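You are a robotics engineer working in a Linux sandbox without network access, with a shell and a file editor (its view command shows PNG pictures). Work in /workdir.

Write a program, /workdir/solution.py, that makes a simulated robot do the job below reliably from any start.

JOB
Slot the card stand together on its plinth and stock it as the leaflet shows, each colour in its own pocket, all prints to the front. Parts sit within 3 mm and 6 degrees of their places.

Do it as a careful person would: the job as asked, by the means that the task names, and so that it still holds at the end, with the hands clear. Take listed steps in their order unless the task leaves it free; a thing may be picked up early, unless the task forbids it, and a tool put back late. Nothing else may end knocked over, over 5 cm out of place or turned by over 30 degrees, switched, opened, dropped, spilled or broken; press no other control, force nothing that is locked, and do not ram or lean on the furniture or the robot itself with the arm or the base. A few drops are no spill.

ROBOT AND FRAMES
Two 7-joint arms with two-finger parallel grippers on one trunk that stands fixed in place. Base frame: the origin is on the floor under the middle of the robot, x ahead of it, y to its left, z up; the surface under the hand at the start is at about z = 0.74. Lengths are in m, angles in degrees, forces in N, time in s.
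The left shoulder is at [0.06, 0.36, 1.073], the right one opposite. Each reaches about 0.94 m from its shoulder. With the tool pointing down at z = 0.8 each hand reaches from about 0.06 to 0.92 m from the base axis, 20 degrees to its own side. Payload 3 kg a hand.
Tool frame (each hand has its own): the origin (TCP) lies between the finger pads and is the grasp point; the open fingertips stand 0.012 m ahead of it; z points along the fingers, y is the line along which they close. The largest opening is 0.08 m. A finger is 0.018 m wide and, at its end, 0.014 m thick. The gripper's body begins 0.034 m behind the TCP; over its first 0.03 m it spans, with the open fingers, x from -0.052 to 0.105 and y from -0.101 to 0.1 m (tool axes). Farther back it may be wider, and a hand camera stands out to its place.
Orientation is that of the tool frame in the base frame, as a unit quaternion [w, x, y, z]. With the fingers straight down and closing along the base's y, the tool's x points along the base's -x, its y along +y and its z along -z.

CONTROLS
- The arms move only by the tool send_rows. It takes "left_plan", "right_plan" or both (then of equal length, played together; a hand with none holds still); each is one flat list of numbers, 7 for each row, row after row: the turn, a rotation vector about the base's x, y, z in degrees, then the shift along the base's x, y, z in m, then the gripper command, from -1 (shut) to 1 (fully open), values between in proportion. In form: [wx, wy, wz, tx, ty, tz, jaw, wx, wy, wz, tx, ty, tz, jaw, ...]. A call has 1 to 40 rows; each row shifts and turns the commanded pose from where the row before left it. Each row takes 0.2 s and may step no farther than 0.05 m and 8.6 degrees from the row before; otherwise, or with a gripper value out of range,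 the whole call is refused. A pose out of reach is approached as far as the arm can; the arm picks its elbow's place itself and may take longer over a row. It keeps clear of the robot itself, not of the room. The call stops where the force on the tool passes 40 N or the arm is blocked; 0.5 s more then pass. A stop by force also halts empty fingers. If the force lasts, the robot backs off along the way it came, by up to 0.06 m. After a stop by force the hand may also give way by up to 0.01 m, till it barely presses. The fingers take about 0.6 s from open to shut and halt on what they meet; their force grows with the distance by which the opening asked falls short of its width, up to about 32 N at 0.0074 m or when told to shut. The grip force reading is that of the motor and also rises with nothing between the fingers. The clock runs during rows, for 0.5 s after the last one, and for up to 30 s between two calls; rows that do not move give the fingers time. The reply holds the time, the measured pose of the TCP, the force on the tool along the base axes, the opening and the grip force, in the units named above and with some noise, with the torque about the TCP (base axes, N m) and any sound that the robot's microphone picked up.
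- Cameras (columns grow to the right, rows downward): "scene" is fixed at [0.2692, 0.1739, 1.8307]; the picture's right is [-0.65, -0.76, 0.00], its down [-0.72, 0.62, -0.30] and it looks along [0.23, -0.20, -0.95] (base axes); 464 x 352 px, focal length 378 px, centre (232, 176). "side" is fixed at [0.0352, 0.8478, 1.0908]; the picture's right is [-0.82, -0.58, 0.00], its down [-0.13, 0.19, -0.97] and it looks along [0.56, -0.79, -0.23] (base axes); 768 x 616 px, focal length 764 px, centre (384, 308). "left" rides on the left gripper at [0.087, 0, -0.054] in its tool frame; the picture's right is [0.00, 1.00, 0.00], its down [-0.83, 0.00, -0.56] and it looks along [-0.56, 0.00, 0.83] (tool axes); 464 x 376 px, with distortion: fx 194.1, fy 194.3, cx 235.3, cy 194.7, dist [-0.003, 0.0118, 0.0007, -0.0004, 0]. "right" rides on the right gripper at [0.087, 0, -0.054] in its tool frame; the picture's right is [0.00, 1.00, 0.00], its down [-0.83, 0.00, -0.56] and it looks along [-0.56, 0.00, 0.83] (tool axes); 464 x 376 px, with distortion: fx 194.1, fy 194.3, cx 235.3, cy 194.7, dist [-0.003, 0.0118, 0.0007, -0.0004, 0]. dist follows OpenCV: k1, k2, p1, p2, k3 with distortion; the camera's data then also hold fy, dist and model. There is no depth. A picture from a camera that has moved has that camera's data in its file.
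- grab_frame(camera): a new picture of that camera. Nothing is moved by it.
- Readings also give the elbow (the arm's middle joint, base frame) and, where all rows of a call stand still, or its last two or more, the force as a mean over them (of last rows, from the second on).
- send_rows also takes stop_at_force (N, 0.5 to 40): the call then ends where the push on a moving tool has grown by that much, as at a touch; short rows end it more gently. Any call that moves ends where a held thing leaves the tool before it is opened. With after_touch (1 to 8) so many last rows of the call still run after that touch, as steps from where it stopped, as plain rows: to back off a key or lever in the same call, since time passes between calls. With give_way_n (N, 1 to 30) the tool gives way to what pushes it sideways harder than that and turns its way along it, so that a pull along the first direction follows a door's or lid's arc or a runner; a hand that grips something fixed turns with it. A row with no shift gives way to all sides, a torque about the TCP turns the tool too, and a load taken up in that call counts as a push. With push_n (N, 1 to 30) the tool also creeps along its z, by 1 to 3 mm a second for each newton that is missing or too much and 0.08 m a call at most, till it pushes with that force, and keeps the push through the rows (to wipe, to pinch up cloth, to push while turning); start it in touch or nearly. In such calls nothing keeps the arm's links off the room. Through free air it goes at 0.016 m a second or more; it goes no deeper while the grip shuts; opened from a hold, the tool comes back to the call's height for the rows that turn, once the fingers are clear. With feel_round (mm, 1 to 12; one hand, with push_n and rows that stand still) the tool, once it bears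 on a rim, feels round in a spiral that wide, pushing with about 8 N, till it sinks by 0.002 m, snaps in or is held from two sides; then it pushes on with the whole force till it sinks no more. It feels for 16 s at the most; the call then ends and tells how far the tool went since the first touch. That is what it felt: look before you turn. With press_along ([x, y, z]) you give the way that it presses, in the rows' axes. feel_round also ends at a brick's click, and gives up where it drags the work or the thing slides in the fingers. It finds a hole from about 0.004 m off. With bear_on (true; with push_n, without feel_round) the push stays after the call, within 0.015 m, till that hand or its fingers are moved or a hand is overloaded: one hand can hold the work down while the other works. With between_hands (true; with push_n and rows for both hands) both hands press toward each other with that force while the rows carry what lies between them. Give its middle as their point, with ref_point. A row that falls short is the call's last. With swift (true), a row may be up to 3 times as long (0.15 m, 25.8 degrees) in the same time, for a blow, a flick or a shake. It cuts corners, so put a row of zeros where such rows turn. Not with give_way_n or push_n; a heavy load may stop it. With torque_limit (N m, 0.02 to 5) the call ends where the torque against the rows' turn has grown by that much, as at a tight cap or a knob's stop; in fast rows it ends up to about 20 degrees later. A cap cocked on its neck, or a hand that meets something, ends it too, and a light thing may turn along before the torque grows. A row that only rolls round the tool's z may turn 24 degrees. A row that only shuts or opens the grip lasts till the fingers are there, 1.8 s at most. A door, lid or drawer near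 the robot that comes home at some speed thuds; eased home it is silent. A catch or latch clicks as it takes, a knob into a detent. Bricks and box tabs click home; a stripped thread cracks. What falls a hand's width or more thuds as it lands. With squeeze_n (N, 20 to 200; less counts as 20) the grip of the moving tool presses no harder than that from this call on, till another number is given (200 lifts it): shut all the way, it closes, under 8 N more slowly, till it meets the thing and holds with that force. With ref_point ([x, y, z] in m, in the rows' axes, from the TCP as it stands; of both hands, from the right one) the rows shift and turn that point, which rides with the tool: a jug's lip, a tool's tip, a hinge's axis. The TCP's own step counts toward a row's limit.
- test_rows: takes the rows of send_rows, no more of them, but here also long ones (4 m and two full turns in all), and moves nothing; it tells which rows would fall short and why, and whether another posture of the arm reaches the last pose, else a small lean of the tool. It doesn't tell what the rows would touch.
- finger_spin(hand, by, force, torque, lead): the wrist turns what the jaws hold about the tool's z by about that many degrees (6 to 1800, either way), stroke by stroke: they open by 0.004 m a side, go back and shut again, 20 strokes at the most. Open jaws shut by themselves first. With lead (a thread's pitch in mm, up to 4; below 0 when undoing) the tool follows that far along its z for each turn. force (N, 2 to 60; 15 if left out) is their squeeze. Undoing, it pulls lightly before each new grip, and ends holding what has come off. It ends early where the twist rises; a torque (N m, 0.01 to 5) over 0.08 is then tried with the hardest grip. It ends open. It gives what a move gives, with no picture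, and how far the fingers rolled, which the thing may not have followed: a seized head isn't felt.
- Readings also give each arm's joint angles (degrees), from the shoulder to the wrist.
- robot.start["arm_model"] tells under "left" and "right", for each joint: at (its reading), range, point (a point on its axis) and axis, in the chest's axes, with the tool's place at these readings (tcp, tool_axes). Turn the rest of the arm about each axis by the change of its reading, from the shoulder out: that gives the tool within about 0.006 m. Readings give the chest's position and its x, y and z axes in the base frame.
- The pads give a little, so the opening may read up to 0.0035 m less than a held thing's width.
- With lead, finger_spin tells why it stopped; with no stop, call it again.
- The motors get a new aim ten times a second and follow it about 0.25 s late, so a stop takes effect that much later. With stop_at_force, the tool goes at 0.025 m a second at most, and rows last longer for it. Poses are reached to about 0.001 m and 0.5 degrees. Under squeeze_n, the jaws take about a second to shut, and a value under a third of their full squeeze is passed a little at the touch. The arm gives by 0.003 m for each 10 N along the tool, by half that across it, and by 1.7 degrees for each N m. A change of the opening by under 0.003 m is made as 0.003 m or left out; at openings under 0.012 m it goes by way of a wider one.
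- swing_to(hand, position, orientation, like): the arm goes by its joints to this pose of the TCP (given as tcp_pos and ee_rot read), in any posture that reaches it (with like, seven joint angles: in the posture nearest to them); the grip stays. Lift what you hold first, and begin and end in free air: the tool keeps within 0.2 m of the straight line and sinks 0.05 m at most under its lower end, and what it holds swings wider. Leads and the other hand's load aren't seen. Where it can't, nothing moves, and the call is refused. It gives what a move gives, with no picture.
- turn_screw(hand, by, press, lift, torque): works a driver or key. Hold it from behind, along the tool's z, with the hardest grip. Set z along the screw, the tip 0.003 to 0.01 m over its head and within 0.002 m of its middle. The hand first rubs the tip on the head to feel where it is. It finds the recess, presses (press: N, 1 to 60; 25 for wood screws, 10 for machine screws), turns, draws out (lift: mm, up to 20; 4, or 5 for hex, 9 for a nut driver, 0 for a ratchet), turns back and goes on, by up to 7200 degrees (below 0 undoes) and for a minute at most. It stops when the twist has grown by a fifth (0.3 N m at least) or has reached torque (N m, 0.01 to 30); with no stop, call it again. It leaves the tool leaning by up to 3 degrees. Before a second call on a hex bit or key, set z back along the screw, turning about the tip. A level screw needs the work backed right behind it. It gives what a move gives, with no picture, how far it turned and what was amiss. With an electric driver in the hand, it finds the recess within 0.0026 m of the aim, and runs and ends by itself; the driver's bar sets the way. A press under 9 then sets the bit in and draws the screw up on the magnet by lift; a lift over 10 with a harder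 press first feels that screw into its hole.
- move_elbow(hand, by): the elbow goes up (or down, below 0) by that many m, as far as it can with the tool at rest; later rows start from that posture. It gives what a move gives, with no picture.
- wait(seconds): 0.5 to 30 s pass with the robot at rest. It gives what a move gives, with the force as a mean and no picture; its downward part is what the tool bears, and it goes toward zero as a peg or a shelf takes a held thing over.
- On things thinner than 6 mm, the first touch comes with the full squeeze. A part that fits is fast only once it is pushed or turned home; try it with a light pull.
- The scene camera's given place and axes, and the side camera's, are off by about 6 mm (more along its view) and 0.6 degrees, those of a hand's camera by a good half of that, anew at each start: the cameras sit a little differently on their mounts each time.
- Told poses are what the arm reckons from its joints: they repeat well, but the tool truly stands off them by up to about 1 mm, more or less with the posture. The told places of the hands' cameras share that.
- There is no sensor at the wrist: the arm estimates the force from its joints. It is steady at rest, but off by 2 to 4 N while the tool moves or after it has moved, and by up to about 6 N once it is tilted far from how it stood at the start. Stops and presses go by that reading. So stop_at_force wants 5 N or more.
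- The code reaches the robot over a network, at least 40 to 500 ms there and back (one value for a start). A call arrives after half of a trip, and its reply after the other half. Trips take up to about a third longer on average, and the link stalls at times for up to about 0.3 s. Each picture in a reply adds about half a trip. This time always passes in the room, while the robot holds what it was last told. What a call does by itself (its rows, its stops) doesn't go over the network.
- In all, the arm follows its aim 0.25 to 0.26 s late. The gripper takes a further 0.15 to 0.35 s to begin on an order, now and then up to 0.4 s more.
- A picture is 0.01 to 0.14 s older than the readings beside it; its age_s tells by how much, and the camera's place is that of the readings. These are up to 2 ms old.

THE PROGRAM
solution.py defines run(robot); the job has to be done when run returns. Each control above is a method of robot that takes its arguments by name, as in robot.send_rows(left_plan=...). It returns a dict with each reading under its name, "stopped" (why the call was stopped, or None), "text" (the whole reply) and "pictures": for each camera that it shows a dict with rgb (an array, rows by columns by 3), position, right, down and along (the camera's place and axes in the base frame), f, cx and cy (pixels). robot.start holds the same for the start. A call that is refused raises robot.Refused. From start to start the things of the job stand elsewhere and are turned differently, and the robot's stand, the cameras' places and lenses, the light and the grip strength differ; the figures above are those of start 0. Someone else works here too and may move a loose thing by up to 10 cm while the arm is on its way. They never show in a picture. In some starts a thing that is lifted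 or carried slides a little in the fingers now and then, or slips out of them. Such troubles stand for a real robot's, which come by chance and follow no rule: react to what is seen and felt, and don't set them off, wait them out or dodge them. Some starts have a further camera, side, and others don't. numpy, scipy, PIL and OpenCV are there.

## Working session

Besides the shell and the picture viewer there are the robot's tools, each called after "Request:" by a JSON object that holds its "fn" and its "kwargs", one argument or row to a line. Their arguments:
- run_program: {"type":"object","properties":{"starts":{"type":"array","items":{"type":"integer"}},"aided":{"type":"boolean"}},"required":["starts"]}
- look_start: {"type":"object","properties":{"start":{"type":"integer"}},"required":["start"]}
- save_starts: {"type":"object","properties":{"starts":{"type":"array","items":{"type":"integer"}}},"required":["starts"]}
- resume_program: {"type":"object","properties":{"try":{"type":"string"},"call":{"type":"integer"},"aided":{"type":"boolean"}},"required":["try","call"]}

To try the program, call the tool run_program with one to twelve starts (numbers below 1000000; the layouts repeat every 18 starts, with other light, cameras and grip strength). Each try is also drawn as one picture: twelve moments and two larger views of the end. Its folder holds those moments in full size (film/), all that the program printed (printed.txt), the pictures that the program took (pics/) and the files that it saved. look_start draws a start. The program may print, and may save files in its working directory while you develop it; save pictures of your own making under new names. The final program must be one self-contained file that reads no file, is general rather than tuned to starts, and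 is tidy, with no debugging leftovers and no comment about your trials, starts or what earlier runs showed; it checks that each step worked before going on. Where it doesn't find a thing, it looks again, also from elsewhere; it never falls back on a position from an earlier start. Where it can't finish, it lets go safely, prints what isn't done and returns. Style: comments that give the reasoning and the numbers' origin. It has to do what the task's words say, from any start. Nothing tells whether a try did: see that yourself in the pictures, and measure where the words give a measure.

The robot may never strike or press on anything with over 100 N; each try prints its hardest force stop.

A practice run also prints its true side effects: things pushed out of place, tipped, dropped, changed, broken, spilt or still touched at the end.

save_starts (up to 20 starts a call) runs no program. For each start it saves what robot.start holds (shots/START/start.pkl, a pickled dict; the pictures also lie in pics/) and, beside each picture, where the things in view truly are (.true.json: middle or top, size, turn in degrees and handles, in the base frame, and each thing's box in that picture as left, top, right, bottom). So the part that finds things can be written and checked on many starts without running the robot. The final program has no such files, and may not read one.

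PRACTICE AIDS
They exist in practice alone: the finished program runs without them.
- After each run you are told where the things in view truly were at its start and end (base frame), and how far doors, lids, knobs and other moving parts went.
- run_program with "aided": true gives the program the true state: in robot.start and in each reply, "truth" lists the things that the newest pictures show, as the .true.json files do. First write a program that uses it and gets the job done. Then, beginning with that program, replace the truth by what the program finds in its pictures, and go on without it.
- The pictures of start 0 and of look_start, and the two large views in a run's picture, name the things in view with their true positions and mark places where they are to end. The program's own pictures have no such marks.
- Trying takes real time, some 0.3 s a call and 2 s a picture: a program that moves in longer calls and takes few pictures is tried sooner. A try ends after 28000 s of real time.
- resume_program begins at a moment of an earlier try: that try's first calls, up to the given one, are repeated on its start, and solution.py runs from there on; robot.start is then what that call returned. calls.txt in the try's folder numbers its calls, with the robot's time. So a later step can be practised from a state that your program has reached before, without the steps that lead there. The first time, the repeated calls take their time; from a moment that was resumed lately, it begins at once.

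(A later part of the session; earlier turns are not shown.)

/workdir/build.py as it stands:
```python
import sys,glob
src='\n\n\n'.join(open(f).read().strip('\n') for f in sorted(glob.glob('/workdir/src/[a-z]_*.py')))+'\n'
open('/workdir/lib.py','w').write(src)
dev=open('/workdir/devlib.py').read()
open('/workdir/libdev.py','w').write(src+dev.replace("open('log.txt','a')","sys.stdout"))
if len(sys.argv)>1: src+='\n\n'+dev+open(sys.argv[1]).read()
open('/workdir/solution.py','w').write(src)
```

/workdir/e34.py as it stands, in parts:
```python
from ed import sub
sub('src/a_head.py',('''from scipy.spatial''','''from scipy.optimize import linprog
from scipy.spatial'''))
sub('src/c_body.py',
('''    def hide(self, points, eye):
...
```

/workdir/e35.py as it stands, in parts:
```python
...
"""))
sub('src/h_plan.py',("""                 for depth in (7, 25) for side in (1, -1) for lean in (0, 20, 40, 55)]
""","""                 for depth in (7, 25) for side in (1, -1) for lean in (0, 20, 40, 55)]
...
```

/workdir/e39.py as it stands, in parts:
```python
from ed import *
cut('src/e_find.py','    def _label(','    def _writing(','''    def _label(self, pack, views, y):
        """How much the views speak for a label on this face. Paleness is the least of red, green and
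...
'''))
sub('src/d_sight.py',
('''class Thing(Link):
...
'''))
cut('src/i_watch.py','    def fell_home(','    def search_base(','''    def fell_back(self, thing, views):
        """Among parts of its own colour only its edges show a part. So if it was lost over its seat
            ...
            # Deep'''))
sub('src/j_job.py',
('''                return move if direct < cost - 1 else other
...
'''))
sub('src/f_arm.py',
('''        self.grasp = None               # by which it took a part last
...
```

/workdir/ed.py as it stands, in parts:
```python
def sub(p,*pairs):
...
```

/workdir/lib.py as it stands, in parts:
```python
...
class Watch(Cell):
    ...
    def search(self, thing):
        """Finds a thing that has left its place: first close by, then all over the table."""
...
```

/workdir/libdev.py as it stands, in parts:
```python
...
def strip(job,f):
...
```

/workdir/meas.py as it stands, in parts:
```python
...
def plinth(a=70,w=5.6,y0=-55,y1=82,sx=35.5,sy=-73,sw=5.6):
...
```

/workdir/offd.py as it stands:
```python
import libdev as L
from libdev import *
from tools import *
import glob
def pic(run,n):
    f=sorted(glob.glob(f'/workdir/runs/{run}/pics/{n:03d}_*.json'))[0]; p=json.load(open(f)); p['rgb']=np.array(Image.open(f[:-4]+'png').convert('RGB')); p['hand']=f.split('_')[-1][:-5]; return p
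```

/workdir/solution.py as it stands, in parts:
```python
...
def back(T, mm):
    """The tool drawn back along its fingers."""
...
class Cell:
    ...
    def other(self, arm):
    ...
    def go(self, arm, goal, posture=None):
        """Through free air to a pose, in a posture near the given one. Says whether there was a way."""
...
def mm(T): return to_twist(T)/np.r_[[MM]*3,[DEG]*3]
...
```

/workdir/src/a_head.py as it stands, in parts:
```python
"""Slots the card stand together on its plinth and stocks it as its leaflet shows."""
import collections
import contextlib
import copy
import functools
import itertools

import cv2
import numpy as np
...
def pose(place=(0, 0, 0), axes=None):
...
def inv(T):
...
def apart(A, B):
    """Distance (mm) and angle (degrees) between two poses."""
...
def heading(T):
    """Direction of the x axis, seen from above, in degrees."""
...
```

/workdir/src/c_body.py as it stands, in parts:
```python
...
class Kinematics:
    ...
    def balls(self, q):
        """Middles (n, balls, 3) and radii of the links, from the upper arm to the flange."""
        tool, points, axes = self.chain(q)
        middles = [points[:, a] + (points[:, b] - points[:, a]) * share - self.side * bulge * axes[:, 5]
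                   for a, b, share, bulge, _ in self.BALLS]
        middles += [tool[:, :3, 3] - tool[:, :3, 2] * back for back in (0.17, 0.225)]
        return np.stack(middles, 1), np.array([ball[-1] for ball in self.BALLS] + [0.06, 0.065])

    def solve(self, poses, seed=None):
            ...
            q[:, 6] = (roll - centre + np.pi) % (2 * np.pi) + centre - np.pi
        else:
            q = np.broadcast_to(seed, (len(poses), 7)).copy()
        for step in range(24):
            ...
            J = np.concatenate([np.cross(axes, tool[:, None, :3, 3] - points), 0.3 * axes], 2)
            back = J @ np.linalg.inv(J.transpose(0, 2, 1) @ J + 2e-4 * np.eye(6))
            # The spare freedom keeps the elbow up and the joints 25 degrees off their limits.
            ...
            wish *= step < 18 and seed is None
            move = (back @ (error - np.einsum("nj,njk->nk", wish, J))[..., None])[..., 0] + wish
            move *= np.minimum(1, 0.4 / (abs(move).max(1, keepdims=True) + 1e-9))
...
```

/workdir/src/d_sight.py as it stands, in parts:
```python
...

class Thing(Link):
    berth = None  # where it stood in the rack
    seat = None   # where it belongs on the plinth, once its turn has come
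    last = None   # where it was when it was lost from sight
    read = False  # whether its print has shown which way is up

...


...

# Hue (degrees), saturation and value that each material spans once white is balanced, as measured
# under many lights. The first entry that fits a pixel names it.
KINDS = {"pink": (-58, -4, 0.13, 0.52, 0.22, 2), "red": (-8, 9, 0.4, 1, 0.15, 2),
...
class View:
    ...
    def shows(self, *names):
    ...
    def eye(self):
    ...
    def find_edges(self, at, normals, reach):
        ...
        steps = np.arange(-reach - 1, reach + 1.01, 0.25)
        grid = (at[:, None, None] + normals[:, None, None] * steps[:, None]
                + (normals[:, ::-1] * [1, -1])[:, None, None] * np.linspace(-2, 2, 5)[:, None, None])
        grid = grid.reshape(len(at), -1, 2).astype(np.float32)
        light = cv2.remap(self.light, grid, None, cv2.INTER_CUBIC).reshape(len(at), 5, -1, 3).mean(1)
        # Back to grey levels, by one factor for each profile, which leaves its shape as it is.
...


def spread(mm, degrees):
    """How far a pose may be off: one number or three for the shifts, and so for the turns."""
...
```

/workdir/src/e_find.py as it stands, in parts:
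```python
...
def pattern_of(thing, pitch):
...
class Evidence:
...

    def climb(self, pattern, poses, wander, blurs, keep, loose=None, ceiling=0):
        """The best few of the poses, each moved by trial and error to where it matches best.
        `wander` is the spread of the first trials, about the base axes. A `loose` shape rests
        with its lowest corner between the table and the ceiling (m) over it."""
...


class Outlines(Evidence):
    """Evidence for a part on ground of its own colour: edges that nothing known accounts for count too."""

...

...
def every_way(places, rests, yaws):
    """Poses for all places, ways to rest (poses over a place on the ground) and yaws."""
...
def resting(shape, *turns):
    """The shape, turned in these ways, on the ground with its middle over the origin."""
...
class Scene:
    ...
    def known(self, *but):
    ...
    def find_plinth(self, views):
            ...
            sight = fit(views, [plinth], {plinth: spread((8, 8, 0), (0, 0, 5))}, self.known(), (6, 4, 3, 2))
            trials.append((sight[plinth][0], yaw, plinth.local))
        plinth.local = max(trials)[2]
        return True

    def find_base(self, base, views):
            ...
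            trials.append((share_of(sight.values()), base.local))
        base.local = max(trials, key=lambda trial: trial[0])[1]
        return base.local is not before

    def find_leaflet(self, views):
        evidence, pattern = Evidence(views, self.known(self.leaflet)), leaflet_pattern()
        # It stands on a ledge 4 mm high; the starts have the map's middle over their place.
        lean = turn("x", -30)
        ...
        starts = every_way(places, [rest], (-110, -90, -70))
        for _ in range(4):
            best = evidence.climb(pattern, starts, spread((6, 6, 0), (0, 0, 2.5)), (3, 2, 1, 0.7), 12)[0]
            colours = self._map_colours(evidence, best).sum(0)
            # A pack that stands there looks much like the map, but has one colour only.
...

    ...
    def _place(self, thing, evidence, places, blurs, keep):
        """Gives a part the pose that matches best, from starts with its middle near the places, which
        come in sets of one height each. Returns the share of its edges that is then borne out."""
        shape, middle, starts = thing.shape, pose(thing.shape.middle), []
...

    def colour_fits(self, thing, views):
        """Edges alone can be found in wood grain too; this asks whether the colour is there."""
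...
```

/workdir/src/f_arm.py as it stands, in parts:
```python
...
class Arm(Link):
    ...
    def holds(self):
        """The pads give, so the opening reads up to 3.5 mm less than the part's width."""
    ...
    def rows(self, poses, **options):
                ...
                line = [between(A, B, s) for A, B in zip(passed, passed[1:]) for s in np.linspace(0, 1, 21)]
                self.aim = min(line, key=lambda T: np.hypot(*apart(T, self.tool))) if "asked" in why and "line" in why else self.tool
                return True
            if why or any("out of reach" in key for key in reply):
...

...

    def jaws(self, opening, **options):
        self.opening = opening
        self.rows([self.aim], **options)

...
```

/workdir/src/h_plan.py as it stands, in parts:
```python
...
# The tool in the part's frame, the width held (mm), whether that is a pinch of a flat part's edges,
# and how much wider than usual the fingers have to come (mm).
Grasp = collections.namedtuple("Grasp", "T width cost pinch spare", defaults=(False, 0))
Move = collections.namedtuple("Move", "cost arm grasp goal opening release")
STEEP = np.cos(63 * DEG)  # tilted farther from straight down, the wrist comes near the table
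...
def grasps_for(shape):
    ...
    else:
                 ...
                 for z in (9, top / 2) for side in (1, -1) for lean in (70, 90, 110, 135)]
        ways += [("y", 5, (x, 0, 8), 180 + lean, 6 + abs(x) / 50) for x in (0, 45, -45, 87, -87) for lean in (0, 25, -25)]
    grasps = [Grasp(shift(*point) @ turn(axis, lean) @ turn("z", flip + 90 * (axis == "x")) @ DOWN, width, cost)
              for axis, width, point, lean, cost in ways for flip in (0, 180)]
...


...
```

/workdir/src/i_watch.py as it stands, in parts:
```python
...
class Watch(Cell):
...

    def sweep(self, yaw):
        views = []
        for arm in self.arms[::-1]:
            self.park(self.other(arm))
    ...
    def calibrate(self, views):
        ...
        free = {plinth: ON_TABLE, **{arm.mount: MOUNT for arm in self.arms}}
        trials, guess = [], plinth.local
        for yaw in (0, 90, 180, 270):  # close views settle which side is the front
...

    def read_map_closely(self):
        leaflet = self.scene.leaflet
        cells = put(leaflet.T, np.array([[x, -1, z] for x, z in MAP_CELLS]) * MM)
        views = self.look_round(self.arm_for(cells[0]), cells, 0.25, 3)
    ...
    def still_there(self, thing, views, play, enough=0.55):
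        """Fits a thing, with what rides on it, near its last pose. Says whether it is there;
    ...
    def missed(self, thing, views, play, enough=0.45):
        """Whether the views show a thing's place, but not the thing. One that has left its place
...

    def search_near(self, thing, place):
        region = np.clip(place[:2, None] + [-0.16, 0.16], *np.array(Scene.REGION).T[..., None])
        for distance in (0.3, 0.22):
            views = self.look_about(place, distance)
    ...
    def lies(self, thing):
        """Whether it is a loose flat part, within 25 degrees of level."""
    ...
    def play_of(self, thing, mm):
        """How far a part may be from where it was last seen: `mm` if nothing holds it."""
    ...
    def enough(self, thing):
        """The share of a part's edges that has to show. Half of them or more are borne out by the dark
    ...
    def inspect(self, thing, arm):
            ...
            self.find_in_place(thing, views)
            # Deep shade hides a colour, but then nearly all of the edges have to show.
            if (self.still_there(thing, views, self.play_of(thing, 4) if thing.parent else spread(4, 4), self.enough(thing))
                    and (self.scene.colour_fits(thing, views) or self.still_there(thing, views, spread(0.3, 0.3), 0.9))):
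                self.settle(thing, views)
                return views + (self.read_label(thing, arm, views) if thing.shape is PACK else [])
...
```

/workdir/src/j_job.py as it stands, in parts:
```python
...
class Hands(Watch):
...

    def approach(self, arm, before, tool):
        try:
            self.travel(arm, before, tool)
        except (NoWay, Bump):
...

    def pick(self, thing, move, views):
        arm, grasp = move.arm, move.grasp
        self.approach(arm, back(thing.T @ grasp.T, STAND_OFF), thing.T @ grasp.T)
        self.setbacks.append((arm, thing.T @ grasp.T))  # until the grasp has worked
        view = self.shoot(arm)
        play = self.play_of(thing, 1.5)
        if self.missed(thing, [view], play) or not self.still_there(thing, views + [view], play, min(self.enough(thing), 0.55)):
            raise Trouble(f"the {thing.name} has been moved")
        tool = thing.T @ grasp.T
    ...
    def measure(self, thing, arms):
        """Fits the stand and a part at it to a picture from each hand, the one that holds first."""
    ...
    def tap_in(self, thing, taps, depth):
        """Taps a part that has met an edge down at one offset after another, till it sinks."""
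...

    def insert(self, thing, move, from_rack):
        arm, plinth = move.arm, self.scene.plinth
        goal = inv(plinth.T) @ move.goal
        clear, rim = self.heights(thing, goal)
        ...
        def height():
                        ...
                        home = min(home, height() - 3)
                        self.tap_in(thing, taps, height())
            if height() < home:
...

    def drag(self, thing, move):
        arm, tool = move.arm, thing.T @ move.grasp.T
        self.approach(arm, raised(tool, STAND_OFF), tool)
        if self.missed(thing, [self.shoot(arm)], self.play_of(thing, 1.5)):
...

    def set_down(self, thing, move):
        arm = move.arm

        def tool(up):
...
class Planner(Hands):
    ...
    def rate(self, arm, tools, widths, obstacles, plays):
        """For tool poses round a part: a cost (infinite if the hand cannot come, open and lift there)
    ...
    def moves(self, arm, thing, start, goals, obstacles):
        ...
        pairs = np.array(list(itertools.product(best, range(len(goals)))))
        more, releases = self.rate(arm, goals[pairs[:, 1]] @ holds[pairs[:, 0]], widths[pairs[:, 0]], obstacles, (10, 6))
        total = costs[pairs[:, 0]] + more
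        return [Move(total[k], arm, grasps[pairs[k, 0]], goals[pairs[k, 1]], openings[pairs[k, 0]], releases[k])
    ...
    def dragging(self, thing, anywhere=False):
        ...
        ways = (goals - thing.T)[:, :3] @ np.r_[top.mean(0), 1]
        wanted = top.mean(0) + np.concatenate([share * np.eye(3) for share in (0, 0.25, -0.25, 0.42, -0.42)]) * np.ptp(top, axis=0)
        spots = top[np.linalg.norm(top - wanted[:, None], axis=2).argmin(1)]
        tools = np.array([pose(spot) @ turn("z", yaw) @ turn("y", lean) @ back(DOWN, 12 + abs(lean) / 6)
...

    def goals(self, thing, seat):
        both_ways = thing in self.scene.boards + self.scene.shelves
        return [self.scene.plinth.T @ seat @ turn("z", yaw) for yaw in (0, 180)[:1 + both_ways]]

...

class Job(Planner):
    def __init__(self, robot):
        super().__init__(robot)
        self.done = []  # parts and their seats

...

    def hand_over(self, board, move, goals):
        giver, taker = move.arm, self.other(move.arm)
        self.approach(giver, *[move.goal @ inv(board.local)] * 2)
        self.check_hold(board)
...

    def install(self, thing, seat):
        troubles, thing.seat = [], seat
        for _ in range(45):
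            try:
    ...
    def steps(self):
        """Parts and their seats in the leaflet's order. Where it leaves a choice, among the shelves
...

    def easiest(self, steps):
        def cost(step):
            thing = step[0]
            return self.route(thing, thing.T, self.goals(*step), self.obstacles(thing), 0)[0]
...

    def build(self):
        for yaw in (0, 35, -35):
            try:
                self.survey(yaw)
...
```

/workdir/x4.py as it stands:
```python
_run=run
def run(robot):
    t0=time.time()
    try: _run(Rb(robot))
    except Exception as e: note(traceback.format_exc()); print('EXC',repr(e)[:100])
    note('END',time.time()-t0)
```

```bash
cd /workdir && cat > t138.py <<'E'
import re,glob,sys,collections
S=collections.defaultdict(list)
for run in ('036','038','056','060','061'):
  for d in sorted(glob.glob(f'runs/{run}_start*')):
    try: L=open(d+'/log.txt').read().split('\n')
    except: continue
    cur=None; n=collections.Counter(); rounds=collections.Counter(); tapping=False
    for l in L:
        m=re.search(r'ADVANCE (.*)',l)
        if m: cur=m.group(1).strip(); n[cur]+=0; tapping=False
        if 'TAPS' in l: tapping=True; rounds[cur]+=1
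        elif ' fit ' in l or 'TROUBLE' in l: tapping=False
        elif tapping and 'STOP' in l: n[cur]+=1
    for k,v in n.items(): S[re.sub(r'(cheek|shelf) \d',r'\1',re.sub(r'\w+ pack','pack',k))].append((v,d[5:]))
for k,v in S.items(): print(k,len(v),sorted(collections.Counter(x for x,_ in v).items()),[d for x,d in v if x>13])
E
python t138.py
```

```text
cheek 120 [(0, 120)] []
board 1 59 [(0, 59)] []
board 2 59 [(0, 59)] []
board 3 57 [(0, 57)] []
board 4 57 [(0, 57)] []
shelf 171 [(0, 171)] []
price sign 56 [(0, 56)] []
pack 321 [(0, 321)] []
```

```bash
cd /workdir && grep -n -A4 "TAPS" runs/061_start161/log.txt | head -12 | cut -c1-260
```

```text
490:[404]   TAPS price sign 11.0
491-[405]    send_ r 3  t 695.8 [386.6 -15.8 793.6] F [-1.0, 0.6, -1.2] gap 69.4 
492-[406]    send_ r 10 {'stop_at_force': 9} t 697.1 [386.2 -15.8 790.8] F [-0.8, 0.6, 1.3] gap 69.4 stopped in row 4 (right hand): the force on the tool changed by as much as was asked; the commanded pose now lies on the row's line, as far along as t stopped 
493-[407]    send_ r 3  t 698.4 [384.7 -16.2 792.6] F [0.3, -0.6, -0.5] gap 69.4 
494-[408]    send_ r 10 {'stop_at_force': 9} t 699.8 [384.9 -16.  791.1] F [-1.3, 0.5, 1.0] gap 69.4 stopped in row 4 (right hand): the force on the tool changed by as much as was asked; the commanded pose now lies on the row's line, as far along as t stopped 
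--
525:[437]   TAPS price sign 11.0
526-[438]    send_ r 3  t 736.8 [386.2 -15.1 793.2] F [-1.9, -1.8, -0.3] gap 69.4 
527-[439]    send_ r 11 {'stop_at_force': 9} t 738.4 [386.2 -15.4 790.4] F [-1.8, -1.5, 0.0] gap 69.4 stopped in row 5 (right hand): the force on the tool changed by as much as was asked; the commanded pose now lies on the row's line, as far along as t stopped
528-[440]    send_ r 3  t 739.6 [384.4 -15.7 792.4] F [-1.2, 2.0, -0.8] gap 69.4 
529-[441]    send_ r 10 {'stop_at_force': 9} t 741.0 [384.7 -15.7 791. ] F [-0.2, 0.7, -0.5] gap 69.4 stopped in row 4 (right hand): the force on the tool changed by as much as was asked; the commanded pose now lies on the row's line, as far along as t stopped
--
```

```bash
cd /workdir && sed -i "s/tapping and 'STOP' in l/tapping and 'stop_at_force' in l/" t138.py && python t138.py
```

```text
cheek 120 [(0, 112), (1, 3), (2, 5)] []
board 1 59 [(0, 53), (1, 3), (2, 2), (3, 1)] []
board 2 59 [(0, 58), (46, 1)] ['038_start80']
board 3 57 [(0, 55), (1, 1), (2, 1)] []
board 4 57 [(0, 41), (2, 9), (4, 5), (6, 2)] []
shelf 171 [(0, 170), (1, 1)] []
price sign 56 [(0, 45), (1, 8), (2, 2), (79, 1)] ['061_start161']
pack 321 [(0, 321)] []
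```

```bash
cd /workdir && cat ed.py && cat > e40.py <<'E'
from ed import *
import re
sub('src/a_head.py',
 ('"""Slots the card stand together on its plinth and stocks it as its leaflet shows."""',
  '''"""Slots the card stand together on its plinth and stocks it as its leaflet shows.

The hand cameras find each thing by its colour, and a fit of its edges then gives its pose to about
1 mm. For each part, in the leaflet's order, the planner picks an arm and a grasp; if no single grasp
leads to the seat, the part is set down and taken anew. It is looked at before it is grasped, again
over its seat, lowered till the force tells, and measured once more when the hand has let go.
What slips or has been moved is searched for and fetched from where it then lies.
"""'''))
sub('src/c_body.py',
 ("tool[:, :3, 2] * back for back in (0.17, 0.225)]","tool[:, :3, 2] * behind for behind in (0.17, 0.225)]"),
 ("            back = J @ np.linalg.inv(","            inverse = J @ np.linalg.inv("),
 ("move = (back @ (error","move = (inverse @ (error"))
sub('src/d_sight.py',
 ("""# Hue (degrees), saturation and value that each material spans once white is balanced, as measured
# under many lights. The first entry that fits a pixel names it.""",
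  """# Hue (degrees), saturation and value that each material spans in a picture once white is balanced,
# from deep shade to full light. The first entry that fits a pixel names it."""),
 ("""        grid = (at[:, None, None] + normals[:, None, None] * steps[:, None]
                + (normals[:, ::-1] * [1, -1])[:, None, None] * np.linspace(-2, 2, 5)[:, None, None])
        grid = grid.reshape(len(at), -1, 2).astype(np.float32)
        light = cv2.remap(self.light, grid,""",
  """        bands = (at[:, None, None] + normals[:, None, None] * steps[:, None]
                 + (normals[:, ::-1] * [1, -1])[:, None, None] * np.linspace(-2, 2, 5)[:, None, None])
        bands = bands.reshape(len(at), -1, 2).astype(np.float32)
        light = cv2.remap(self.light, bands,"""),
 ('''class Thing(Link):
''','''class Thing(Link):
    """A thing of the job. Its `local` pose is None as long as its place is not known."""

'''))
s=open('src/e_find.py').read()
s=s.replace("the starts have the map's middle over their place","each guess has the map's middle over its place")
s=s.replace("from starts with its middle near the places, which\n        come in sets","from guesses with its middle near the places,\n        which come in sets")
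s=re.sub(r'\bstarts\b','guesses',s)
s=s.replace("each moved by trial and error to where","each moved by random steps to where").replace("the spread of the first trials","the spread of the first steps")
a,b=s.index('    def climb('),s.index('class Outlines')
s=s[:a]+re.sub(r'\btrials\b','moved',s[a:b])+s[b:]
s=re.sub(r'\btrials\b','rated',s); s=s.replace('key=lambda trial: trial[0]','key=lambda pair: pair[0]')
s=s.replace("""        rough = evidence.climb(pattern_of(thing, 16), np.concatenate(guesses), spread((7, 7, 3), (5, 5, 9)), blurs, keep,
                               shape, ceiling)[:6]""","""        rough = evidence.climb(pattern_of(thing, 16), np.concatenate(guesses), spread((7, 7, 3), (5, 5, 9)),
                               blurs, keep, shape, ceiling)[:6]""")
s=s.replace("""        guesses = every_way(grid(before[:2, 3:] + [-0.12, 0.13], 0.02).reshape(-1, 2), resting(base.shape, np.eye(4)),
                           heading(""","""        guesses = every_way(grid(before[:2, 3:] + [-0.12, 0.13], 0.02).reshape(-1, 2), resting(base.shape, np.eye(4)),
                            heading(""")
open('src/e_find.py','w').write(s)
sub('src/f_arm.py',
 ("""                self.aim = min(line, key=lambda T: np.hypot(*apart(T, self.tool))) if "asked" in why and "line" in why else self.tool
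""","""                on_line = "asked" in why and "line" in why
                self.aim = min(line, key=lambda T: np.hypot(*apart(T, self.tool))) if on_line else self.tool
"""),
 ('''    def jaws(self, opening, **options):
''','''    def jaws(self, opening, **options):
        """Opens or shuts the fingers to so many mm."""
'''))
sub('src/h_plan.py',
 ("""# and how much wider than usual the fingers have to come (mm).
""","""# and how much wider than usual the fingers have to come (mm). A width of 0 stands for a drag.
"""),
 ("""Move = collections""","""# One grasp from a part's pose to its goal, with the fingers' opening (mm) before it and after it.
Move = collections"""),
 ("""        ways += [("y", 5, (x, 0, 8), 180 + lean, 6 + abs(x) / 50) for x in""","""        ways += [("y", 5, (x, 0, 8), 180 + lean, 6 + abs(x) / 50)
                 for x in"""))
sub('src/i_watch.py',
 ('''    def sweep(self, yaw):
''','''    def sweep(self, yaw):
        """Views of the whole table from above, by one hand after the other."""
'''),
 ("trials, guess = [], plinth.local","rated, guess = [], plinth.local"),
 ("trials.append((sight","rated.append((sight"),("max(trials)[2]","max(rated)[2]"),
 ("""            # Deep shade hides a colour, but then nearly all of the edges have to show.
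            if (self.still_there(thing, views, self.play_of(thing, 4) if thing.parent else spread(4, 4), self.enough(thing))
                    and (self.scene.colour_fits(thing, views) or self.still_there(thing, views, spread(0.3, 0.3), 0.9))):
""","""            play = self.play_of(thing, 4) if thing.parent else spread(4, 4)
            # Deep shade hides a colour, but then nearly all of the edges have to show.
            if self.still_there(thing, views, play, self.enough(thing)) and (
                    self.scene.colour_fits(thing, views) or self.still_there(thing, views, spread(0.3, 0.3), 0.9)):
"""),
 ('''    def read_map_closely(self):
''','''    def read_map_closely(self):
        """From afar the map's cells may blur into one another; this reads it from 0.25 m."""
'''),
 ('''    def search_near(self, thing, place):
''','''    def search_near(self, thing, place):
        """Looks within 0.16 m of a place, which is more than a thing gets moved; says whether it is there."""
'''))
sub('src/j_job.py',
 ('''    def approach(self, arm, before, tool):
''','''    def approach(self, arm, before, tool):
        """Travels to the pose before a tool pose. If that fails, the planner will prefer another one."""
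'''),
 ('''    def pick(self, thing, move, views):
''','''    def pick(self, thing, move, views):
        """Grasps and lifts a part, once a last picture shows that it is still where the views had it."""
'''),
 ("""        play = self.play_of(thing, 1.5)
        if self.missed(thing, [view], play) or not self.still_there(thing, views + [view], play, min(self.enough(thing), 0.55)):
""","""        play, enough = self.play_of(thing, 1.5), min(self.enough(thing), 0.55)
        if self.missed(thing, [view], play) or not self.still_there(thing, views + [view], play, enough):
"""),
 ('''    def insert(self, thing, move, from_rack):
''','''    def insert(self, thing, move, from_rack):
        """Brings a held part home in its seat and lets it go. Returns views of how it then sits."""
'''),
 ("""        for _ in range(4):
            self.measure(thing, arms)
""","""        for spacing in (1, 0.5, 0.75, 1.25):  # of the taps, so that each round tries the gaps of the last
            self.measure(thing, arms)
"""),
 ("self.tap_in(thing, taps, height())","self.tap_in(thing, np.multiply(taps, spacing), height())"),
 ('''    def drag(self, thing, move):
''','''    def drag(self, thing, move):
        """Slides a lying part along under the shut fingertips."""
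'''),
 ('''    def set_down(self, thing, move):
''','''    def set_down(self, thing, move):
        """Puts a held part down outside the stand."""
'''),
 ("""        more, releases = self.rate(arm, goals[pairs[:, 1]] @ holds[pairs[:, 0]], widths[pairs[:, 0]], obstacles, (10, 6))
""","""        tools = goals[pairs[:, 1]] @ holds[pairs[:, 0]]
        more, releases = self.rate(arm, tools, widths[pairs[:, 0]], obstacles, (10, 6))
"""),
 ("""        wanted = top.mean(0) + np.concatenate([share * np.eye(3) for share in (0, 0.25, -0.25, 0.42, -0.42)]) * np.ptp(top, axis=0)
""","""        shares = np.concatenate([share * np.eye(3) for share in (0, 0.25, -0.25, 0.42, -0.42)])
        wanted = top.mean(0) + shares * np.ptp(top, axis=0)
"""),
 ('''class Job(Planner):
''','''class Job(Planner):
    """Works through the leaflet's steps, and checks each before it goes on."""

'''),
 ('''    def hand_over(self, board, move, goals):
''','''    def hand_over(self, board, move, goals):
        """Passes a pinched board to the other hand, which takes it by its faces."""
'''),
 ('''    def install(self, thing, seat):
''','''    def install(self, thing, seat):
        """Keeps at one part till it is seen to sit, or till the same trouble keeps coming back."""
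'''),
 ('''    def goals(self, thing, seat):
''','''    def goals(self, thing, seat):
        """Boards and shelves have no print and are the same either way round."""
'''),
 ('''    def easiest(self, steps):
''','''    def easiest(self, steps):
        """The step that costs least in a single grasp."""
'''),
 ('''    def build(self):
''','''    def build(self):
        """The whole job. If the first look round misses something, the next one is from other sides."""
'''))
E
python e40.py && python build.py && awk 'length>120{print FILENAME":"FNR": "length}' src/*.py; diff -r src_bak15 src | grep -c '^[<>]'; grep -n -i -E "trial|\bstarts?\b|earlier|\bruns?\b|debug|test" solution.py | cut -c1-170
```

```text
def sub(p,*pairs):
    p='/workdir/'+p; s=open(p).read()
    for a,b in pairs:
        assert a in s,(p,a[:60]); s=s.replace(a,b)
    open(p,'w').write(s)
def cut(p,a,b,new):
    p='/workdir/'+p; s=open(p).read(); i=s.index(a); j=s.index(b,i) if b else len(s); open(p,'w').write(s[:i]+new+s[j:])
155
188:    # The top corners are rounded over 6 mm, so no edge runs into them.
275:        start, end = [np.einsum("...mi,mij->...mj", P[..., None, :] - self.middle, self.axes) for P in (points, ends)]
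276:        ray = end - start
278:        a, b = (-self.half - start) / ray, (self.half - start) / ray
293:    """One arm after robot.start["arm_model"], for stacks of postures (joint angles in rad)."""
508:        run = ends[:, 1] - ends[:, 0]
509:        length = np.linalg.norm(run, axis=1)
520:        return Samples(points[keep], at[keep], run[edge, ::-1] * [-1, 1] / length[edge, None], facing[edge] == 1)
523:        """For each thing shown, the edge points and normals that no other edge runs close beside."""
625:    into bits: their middles, their runs and the normals of the two faces that meet there."""
736:            self.maps.clear()  # they are large, so only the latest are kept
825:            points, runs, *faces = C[:, :3, :3] @ pattern.strokes.transpose(1, 2, 0)[:, None]
829:            du, dv = (runs[:, :2] - slope * runs[:, 2:]).transpose(1, 0, 2)
993:        return np.array([cv2.pointPolygonTest(self.table, (x, y), True) for x, y, _ in points.tolist()])
1076:        earlier = part.T if part.last is None else part.last
1079:            alike = (part.T * earlier)[:3, :3].sum(0) @ [0.005, 0, 0.01]
1118:        blue over the greatest. Plain pink can be as pale as a label in shade, but not paler in some
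1165:        self.model = Kinematics(robot.start["arm_model"][name], chest)
1302:        self.robot, self.readings, self.scene = robot, dict(robot.start), Scene()
1307:                         for name, picture in robot.start["pictures"].items() if name not in HANDS]
1905:        Moved by a few mm, they still bear out 0.6 of their edges, as so many run side by side."""
2038:        """Packs are cartons and get the softest grip; the rest is solid and needs a firm one."""
2366:    def moves(self, arm, thing, start, goals, obstacles):
2367:        """The moves of a part from `start` to one of the goals in one grasp, the best first.
2368:        Without a start, the arm has the part in its hand."""
2369:        if start is None:
2373:            toppled = min(start[2, 2], goals[0][2, 2]) < 0.95
2380:        if start is not None:
2381:            more, openings[suits] = self.rate(arm, start @ holds[suits], widths[suits], obstacles, (18, 10, 6))
2393:    def options(self, thing, start, goals, obstacles):
2396:        for move in sorted((m for arm in self.arms for m in self.moves(arm, thing, start, goals, obstacles)),
2456:    def route(self, thing, start, goals, obstacles, stops):
2460:            return next(((move.cost, move) for move in self.options(thing, start, goals, obstacles)), (np.inf, None))
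2462:        for move in (self.options(thing, start, rests, obstacles) if rests else [])[:12 * stops]:
2472:        """The first move of the shortest good route, or None."""
2473:        obstacles, start = self.obstacles(thing, *without), self.start_of(thing)
2474:        direct, move = self.route(thing, start, goals, obstacles, 0)
2482:            cost, other = self.route(thing, start, goals, obstacles, stops)
2502:    def taking(self, arm, board, start, other_posture, goals, obstacles, room):
2504:        moves = [move for move in self.moves(arm, board, start, goals, obstacles) if not move.grasp.pinch]
2507:        tools = start @ np.array([move.grasp.T for move in moves])
2827:def run(robot):
```

```bash
cd /workdir && diff -r src_bak15 src | grep '^[<>]' | grep -v '"""' | cut -c1-150 | sed -n 1,140p; python build.py x4.py && timeout 500 python smoke.py "[0]" 2>&1 | tail -5
```

```text
> 
> The hand cameras find each thing by its colour, and a fit of its edges then gives its pose to about
> 1 mm. For each part, in the leaflet's order, the planner picks an arm and a grasp; if no single grasp
> leads to the seat, the part is set down and taken anew. It is looked at before it is grasped, again
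> over its seat, lowered till the force tells, and measured once more when the hand has let go.
> What slips or has been moved is searched for and fetched from where it then lies.
<         middles += [tool[:, :3, 3] - tool[:, :3, 2] * back for back in (0.17, 0.225)]
>         middles += [tool[:, :3, 3] - tool[:, :3, 2] * behind for behind in (0.17, 0.225)]
<             back = J @ np.linalg.inv(J.transpose(0, 2, 1) @ J + 2e-4 * np.eye(6))
>             inverse = J @ np.linalg.inv(J.transpose(0, 2, 1) @ J + 2e-4 * np.eye(6))
<             move = (back @ (error - np.einsum("nj,njk->nk", wish, J))[..., None])[..., 0] + wish
>             move = (inverse @ (error - np.einsum("nj,njk->nk", wish, J))[..., None])[..., 0] + wish
> 
< # Hue (degrees), saturation and value that each material spans once white is balanced, as measured
< # under many lights. The first entry that fits a pixel names it.
> # Hue (degrees), saturation and value that each material spans in a picture once white is balanced,
> # from deep shade to full light. The first entry that fits a pixel names it.
<         grid = (at[:, None, None] + normals[:, None, None] * steps[:, None]
<                 + (normals[:, ::-1] * [1, -1])[:, None, None] * np.linspace(-2, 2, 5)[:, None, None])
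<         grid = grid.reshape(len(at), -1, 2).astype(np.float32)
<         light = cv2.remap(self.light, grid, None, cv2.INTER_CUBIC).reshape(len(at), 5, -1, 3).mean(1)
>         bands = (at[:, None, None] + normals[:, None, None] * steps[:, None]
>                  + (normals[:, ::-1] * [1, -1])[:, None, None] * np.linspace(-2, 2, 5)[:, None, None])
>         bands = bands.reshape(len(at), -1, 2).astype(np.float32)
>         light = cv2.remap(self.light, bands, None, cv2.INTER_CUBIC).reshape(len(at), 5, -1, 3).mean(1)
<         `wander` is the spread of the first trials, about the base axes. A `loose` shape rests
>         `wander` is the spread of the first steps, about the base axes. A `loose` shape rests
<                 trials = np.repeat(poses[:, None], 16, 1)
<                 trials[..., :3, :3] = moves[..., :3, :3] @ trials[..., :3, :3]
<                 trials[..., :3, 3] += moves[..., :3, 3]
>                 moved = np.repeat(poses[:, None], 16, 1)
>                 moved[..., :3, :3] = moves[..., :3, :3] @ moved[..., :3, :3]
>                 moved[..., :3, 3] += moves[..., :3, 3]
<                     foot = (trials[..., 2, :3] @ loose.corners.T).min(-1) + trials[..., 2, 3] - TABLE
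<                     trials[..., 2, 3] += np.clip(foot, 0, ceiling) - foot
<                 gain = self.match(pattern, trials.reshape(-1, 4, 4), blur).reshape(-1, 16)
<                 poses = trials[np.arange(len(poses)), gain.argmax(1)]
>                     foot = (moved[..., 2, :3] @ loose.corners.T).min(-1) + moved[..., 2, 3] - TABLE
>                     moved[..., 2, 3] += np.clip(foot, 0, ceiling) - foot
>                 gain = self.match(pattern, moved.reshape(-1, 4, 4), blur).reshape(-1, 16)
>                 poses = moved[np.arange(len(poses)), gain.argmax(1)]
<         starts = every_way(places, resting(PLINTH, np.eye(4)), range(-180, 0, 30))
<         best = evidence.climb(pattern_of(plinth, 16), starts, spread((12, 12, 0), (0, 0, 8)), (5, 2.5, 1.2), 8)[0]
>         guesses = every_way(places, resting(PLINTH, np.eye(4)), range(-180, 0, 30))
>         best = evidence.climb(pattern_of(plinth, 16), guesses, spread((12, 12, 0), (0, 0, 8)), (5, 2.5, 1.2), 8)[0]
<         trials = []
>         rated = []
<             trials.append((sight[plinth][0], yaw, plinth.local))
<         plinth.local = max(trials)[2]
>             rated.append((sight[plinth][0], yaw, plinth.local))
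>         plinth.local = max(rated)[2]
<         starts = every_way(grid(before[:2, 3:] + [-0.12, 0.13], 0.02).reshape(-1, 2), resting(base.shape, np.eye(4)),
<                            heading(before) + np.arange(-36, 37, 12))
>         guesses = every_way(grid(before[:2, 3:] + [-0.12, 0.13], 0.02).reshape(-1, 2), resting(base.shape, np.eye(4)),
>                             heading(before) + np.arange(-36, 37, 12))
<             Pattern(*patches), starts, spread((8, 8, 0), (0, 0, 5)), (5, 2.5, 1.2), 8)[0]
<         trials = [(0.55, before)]
>             Pattern(*patches), guesses, spread((8, 8, 0), (0, 0, 5)), (5, 2.5, 1.2), 8)[0]
>         rated = [(0.55, before)]
<             trials.append((share_of(sight.values()), base.local))
<         base.local = max(trials, key=lambda trial: trial[0])[1]
>             rated.append((share_of(sight.values()), base.local))
>         base.local = max(rated, key=lambda pair: pair[0])[1]
<         # It stands on a ledge 4 mm high; the starts have the map's middle over their place.
>         # It stands on a ledge 4 mm high; each guess has the map's middle over its place.
<         starts = every_way(places, [rest], (-110, -90, -70))
>         guesses = every_way(places, [rest], (-110, -90, -70))
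<             best = evidence.climb(pattern, starts, spread((6, 6, 0), (0, 0, 2.5)), (3, 2, 1, 0.7), 12)[0]
>             best = evidence.climb(pattern, guesses, spread((6, 6, 0), (0, 0, 2.5)), (3, 2, 1, 0.7), 12)[0]
<             starts = starts[np.linalg.norm(starts[:, :2, 3] - best[:2, 3], axis=1) > 0.05]
>             guesses = guesses[np.linalg.norm(guesses[:, :2, 3] - best[:2, 3], axis=1) > 0.05]
<         starts = every_way(grid(self.REGION, 0.025).reshape(-1, 2), resting(RACK, np.eye(4)), range(-150, -29, 15))
<         rack.local = evidence.climb(pattern, starts, spread((10, 10, 0), (0, 0, 5)), (5, 3, 1.5, 0.7), 16)[0]
>         guesses = every_way(grid(self.REGION, 0.025).reshape(-1, 2), resting(RACK, np.eye(4)), range(-150, -29, 15))
>         rack.local = evidence.climb(pattern, guesses, spread((10, 10, 0), (0, 0, 5)), (5, 3, 1.5, 0.7), 16)[0]
<         starts = every_way(places, resting(TRAY, np.eye(4)), range(-180, 0, 30))
<         self.tray.local = evidence.climb(pattern, starts, spread((15, 15, 0), (0, 0, 6)), (6, 3, 1.5), 8)[0]
>         guesses = every_way(places, resting(TRAY, np.eye(4)), range(-180, 0, 30))
>         self.tray.local = evidence.climb(pattern, guesses, spread((15, 15, 0), (0, 0, 6)), (6, 3, 1.5), 8)[0]
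<         shape, middle, starts = thing.shape, pose(thing.shape.middle), []
>         shape, middle, guesses = thing.shape, pose(thing.shape.middle), []
<             starts.append(every_way(level, rests, range(0, 360, 20)))
<             starts[-1][:, 2, 3] += np.clip(level[0, 2] - (starts[-1] @ middle)[:, 2, 3], 4 * MM, ceiling - 8 * MM)
<         rough = evidence.climb(pattern_of(thing, 16), np.concatenate(starts), spread((7, 7, 3), (5, 5, 9)), blurs, keep,
<                                shape, ceiling)[:6]
>             guesses.append(every_way(level, rests, range(0, 360, 20)))
>             guesses[-1][:, 2, 3] += np.clip(level[0, 2] - (guesses[-1] @ middle)[:, 2, 3], 4 * MM, ceiling - 8 * MM)
>         rough = evidence.climb(pattern_of(thing, 16), np.concatenate(guesses), spread((7, 7, 3), (5, 5, 9)),
>                                blurs, keep, shape, ceiling)[:6]
<         before, middle, trials = part.local, pose(part.shape.middle), []
>         before, middle, rated = part.local, pose(part.shape.middle), []
<             trials.append((self._contrast(part, faces, views) + alike, part.local))
<         part.local = max(trials, key=lambda trial: trial[0])[1]
>             rated.append((self._contrast(part, faces, views) + alike, part.local))
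>         part.local = max(rated, key=lambda pair: pair[0])[1]
<                 self.aim = min(line, key=lambda T: np.hypot(*apart(T, self.tool))) if "asked" in why and "line" in why else self.tool
>                 on_line = "asked" in why and "line" in why
>                 self.aim = min(line, key=lambda T: np.hypot(*apart(T, self.tool))) if on_line else self.tool
< # and how much wider than usual the fingers have to come (mm).
> # and how much wider than usual the fingers have to come (mm). A width of 0 stands for a drag.
> # One grasp from a part's pose to its goal, with the fingers' opening (mm) before it and after it.
<         ways += [("y", 5, (x, 0, 8), 180 + lean, 6 + abs(x) / 50) for x in (0, 45, -45, 87, -87) for lean in (0, 25, -25)]
>         ways += [("y", 5, (x, 0, 8), 180 + lean, 6 + abs(x) / 50)
>                  for x in (0, 45, -45, 87, -87) for lean in (0, 25, -25)]
<         trials, guess = [], plinth.local
>         rated, guess = [], plinth.local
<             trials.append((sight[plinth][0], yaw, [link.local for link in free]))
<         for link, local in zip(free, max(trials)[2]):
>             rated.append((sight[plinth][0], yaw, [link.local for link in free]))
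>         for link, local in zip(free, max(rated)[2]):
>             play = self.play_of(thing, 4) if thing.parent else spread(4, 4)
<             if (self.still_there(thing, views, self.play_of(thing, 4) if thing.parent else spread(4, 4), self.enough(thing))
<                     and (self.scene.colour_fits(thing, views) or self.still_there(thing, views, spread(0.3, 0.3), 0.9))):
>             if self.still_there(thing, views, play, self.enough(thing)) and (
>                     self.scene.colour_fits(thing, views) or self.still_there(thing, views, spread(0.3, 0.3), 0.9)):
<         play = self.play_of(thing, 1.5)
<         if self.missed(thing, [view], play) or not self.still_there(thing, views + [view], play, min(self.enough(thing), 0.55)):
>         play, enough = self.play_of(thing, 1.5), min(self.enough(thing), 0.55)
>         if self.missed(thing, [view], play) or not self.still_there(thing, views + [view], play, enough):
<         for _ in range(4):
>         for spacing in (1, 0.5, 0.75, 1.25):  # of the taps, so that each round tries the gaps of the last
<                         self.tap_in(thing, taps, height())
>                         self.tap_in(thing, np.multiply(taps, spacing), height())
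<         more, releases = self.rate(arm, goals[pairs[:, 1]] @ holds[pairs[:, 0]], widths[pairs[:, 0]], obstacles, (10, 6))
>         tools = goals[pairs[:, 1]] @ holds[pairs[:, 0]]
>         more, releases = self.rate(arm, tools, widths[pairs[:, 0]], obstacles, (10, 6))
<         wanted = top.mean(0) + np.concatenate([share * np.eye(3) for share in (0, 0.25, -0.25, 0.42, -0.42)]) * np.ptp(top, axis=0)
>         shares = np.concatenate([share * np.eye(3) for share in (0, 0.25, -0.25, 0.42, -0.42)])
>         wanted = top.mean(0) + shares * np.ptp(top, axis=0)
> 
0 ok 399 calls [] [] 69
```

View /workdir/runs/061_start161/film.png

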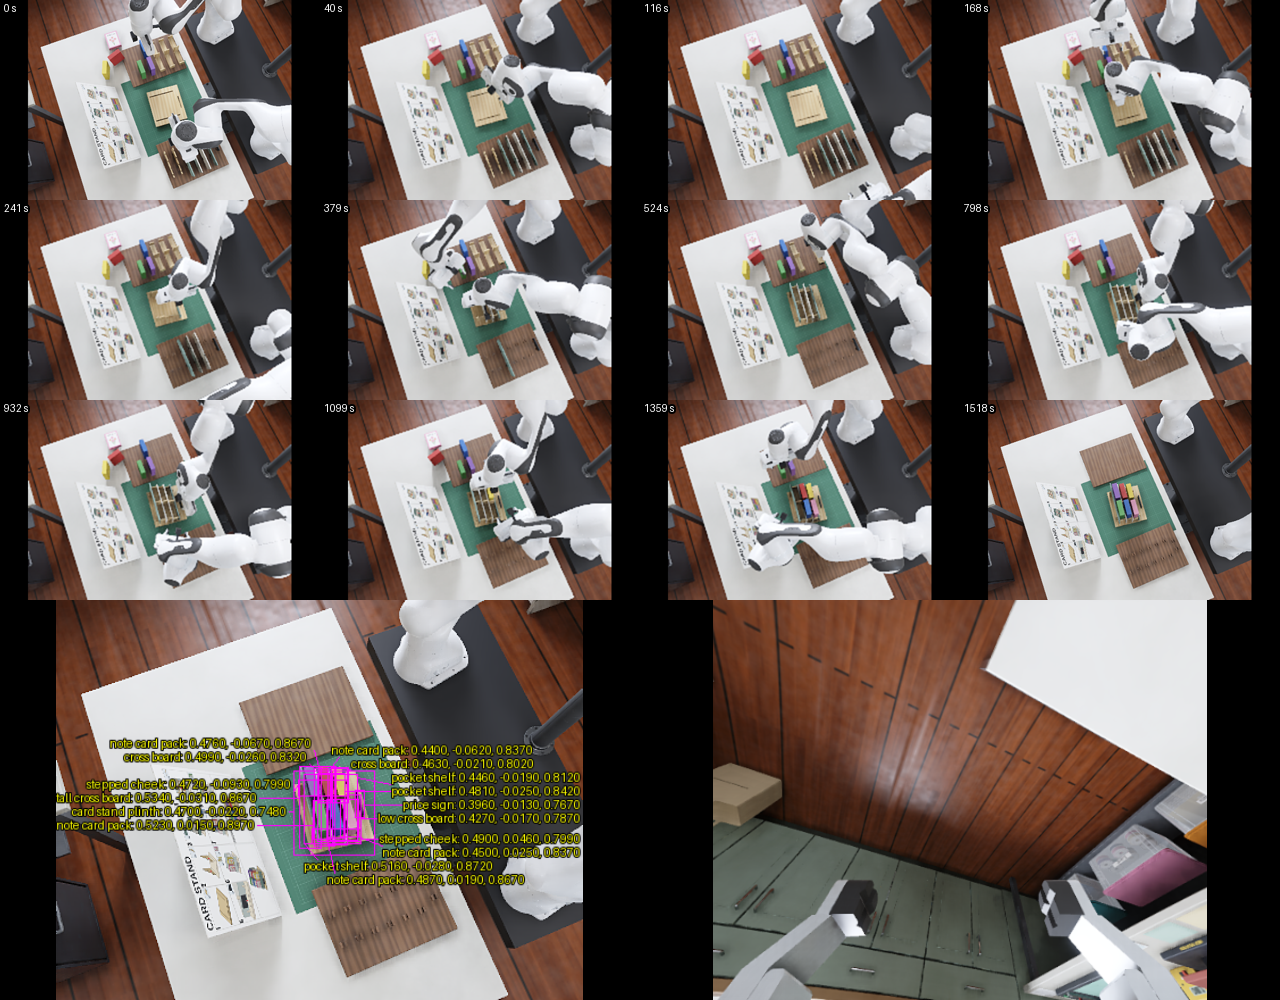

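```bash
cd /workdir && python build.py && cp -r src src_bak16 && cp solution.py final_e40.py && python -c "import ast;ast.parse(open('solution.py').read())" && grep -n -E "open\(|pickle|note\(|snap|import " solution.py; wc solution.py; tail -9 solution.py
```

```text
9:import collections
10:import contextlib
11:import copy
12:import functools
13:import itertools
15:import cv2
16:import numpy as np
17:from scipy.optimize import linprog
18:from scipy.spatial.transform import Rotation
  2833  19867 156388 solution.py


def run(robot):
    job = Job(robot)
    try:
        job.build()
    except Exception as trouble:  # whatever it was, the hands have to let go safely
        print(f"Stopped, since {trouble}. Not done: {', '.join(job.left_over()) or 'the last check'}.")
    job.stand_clear()
```

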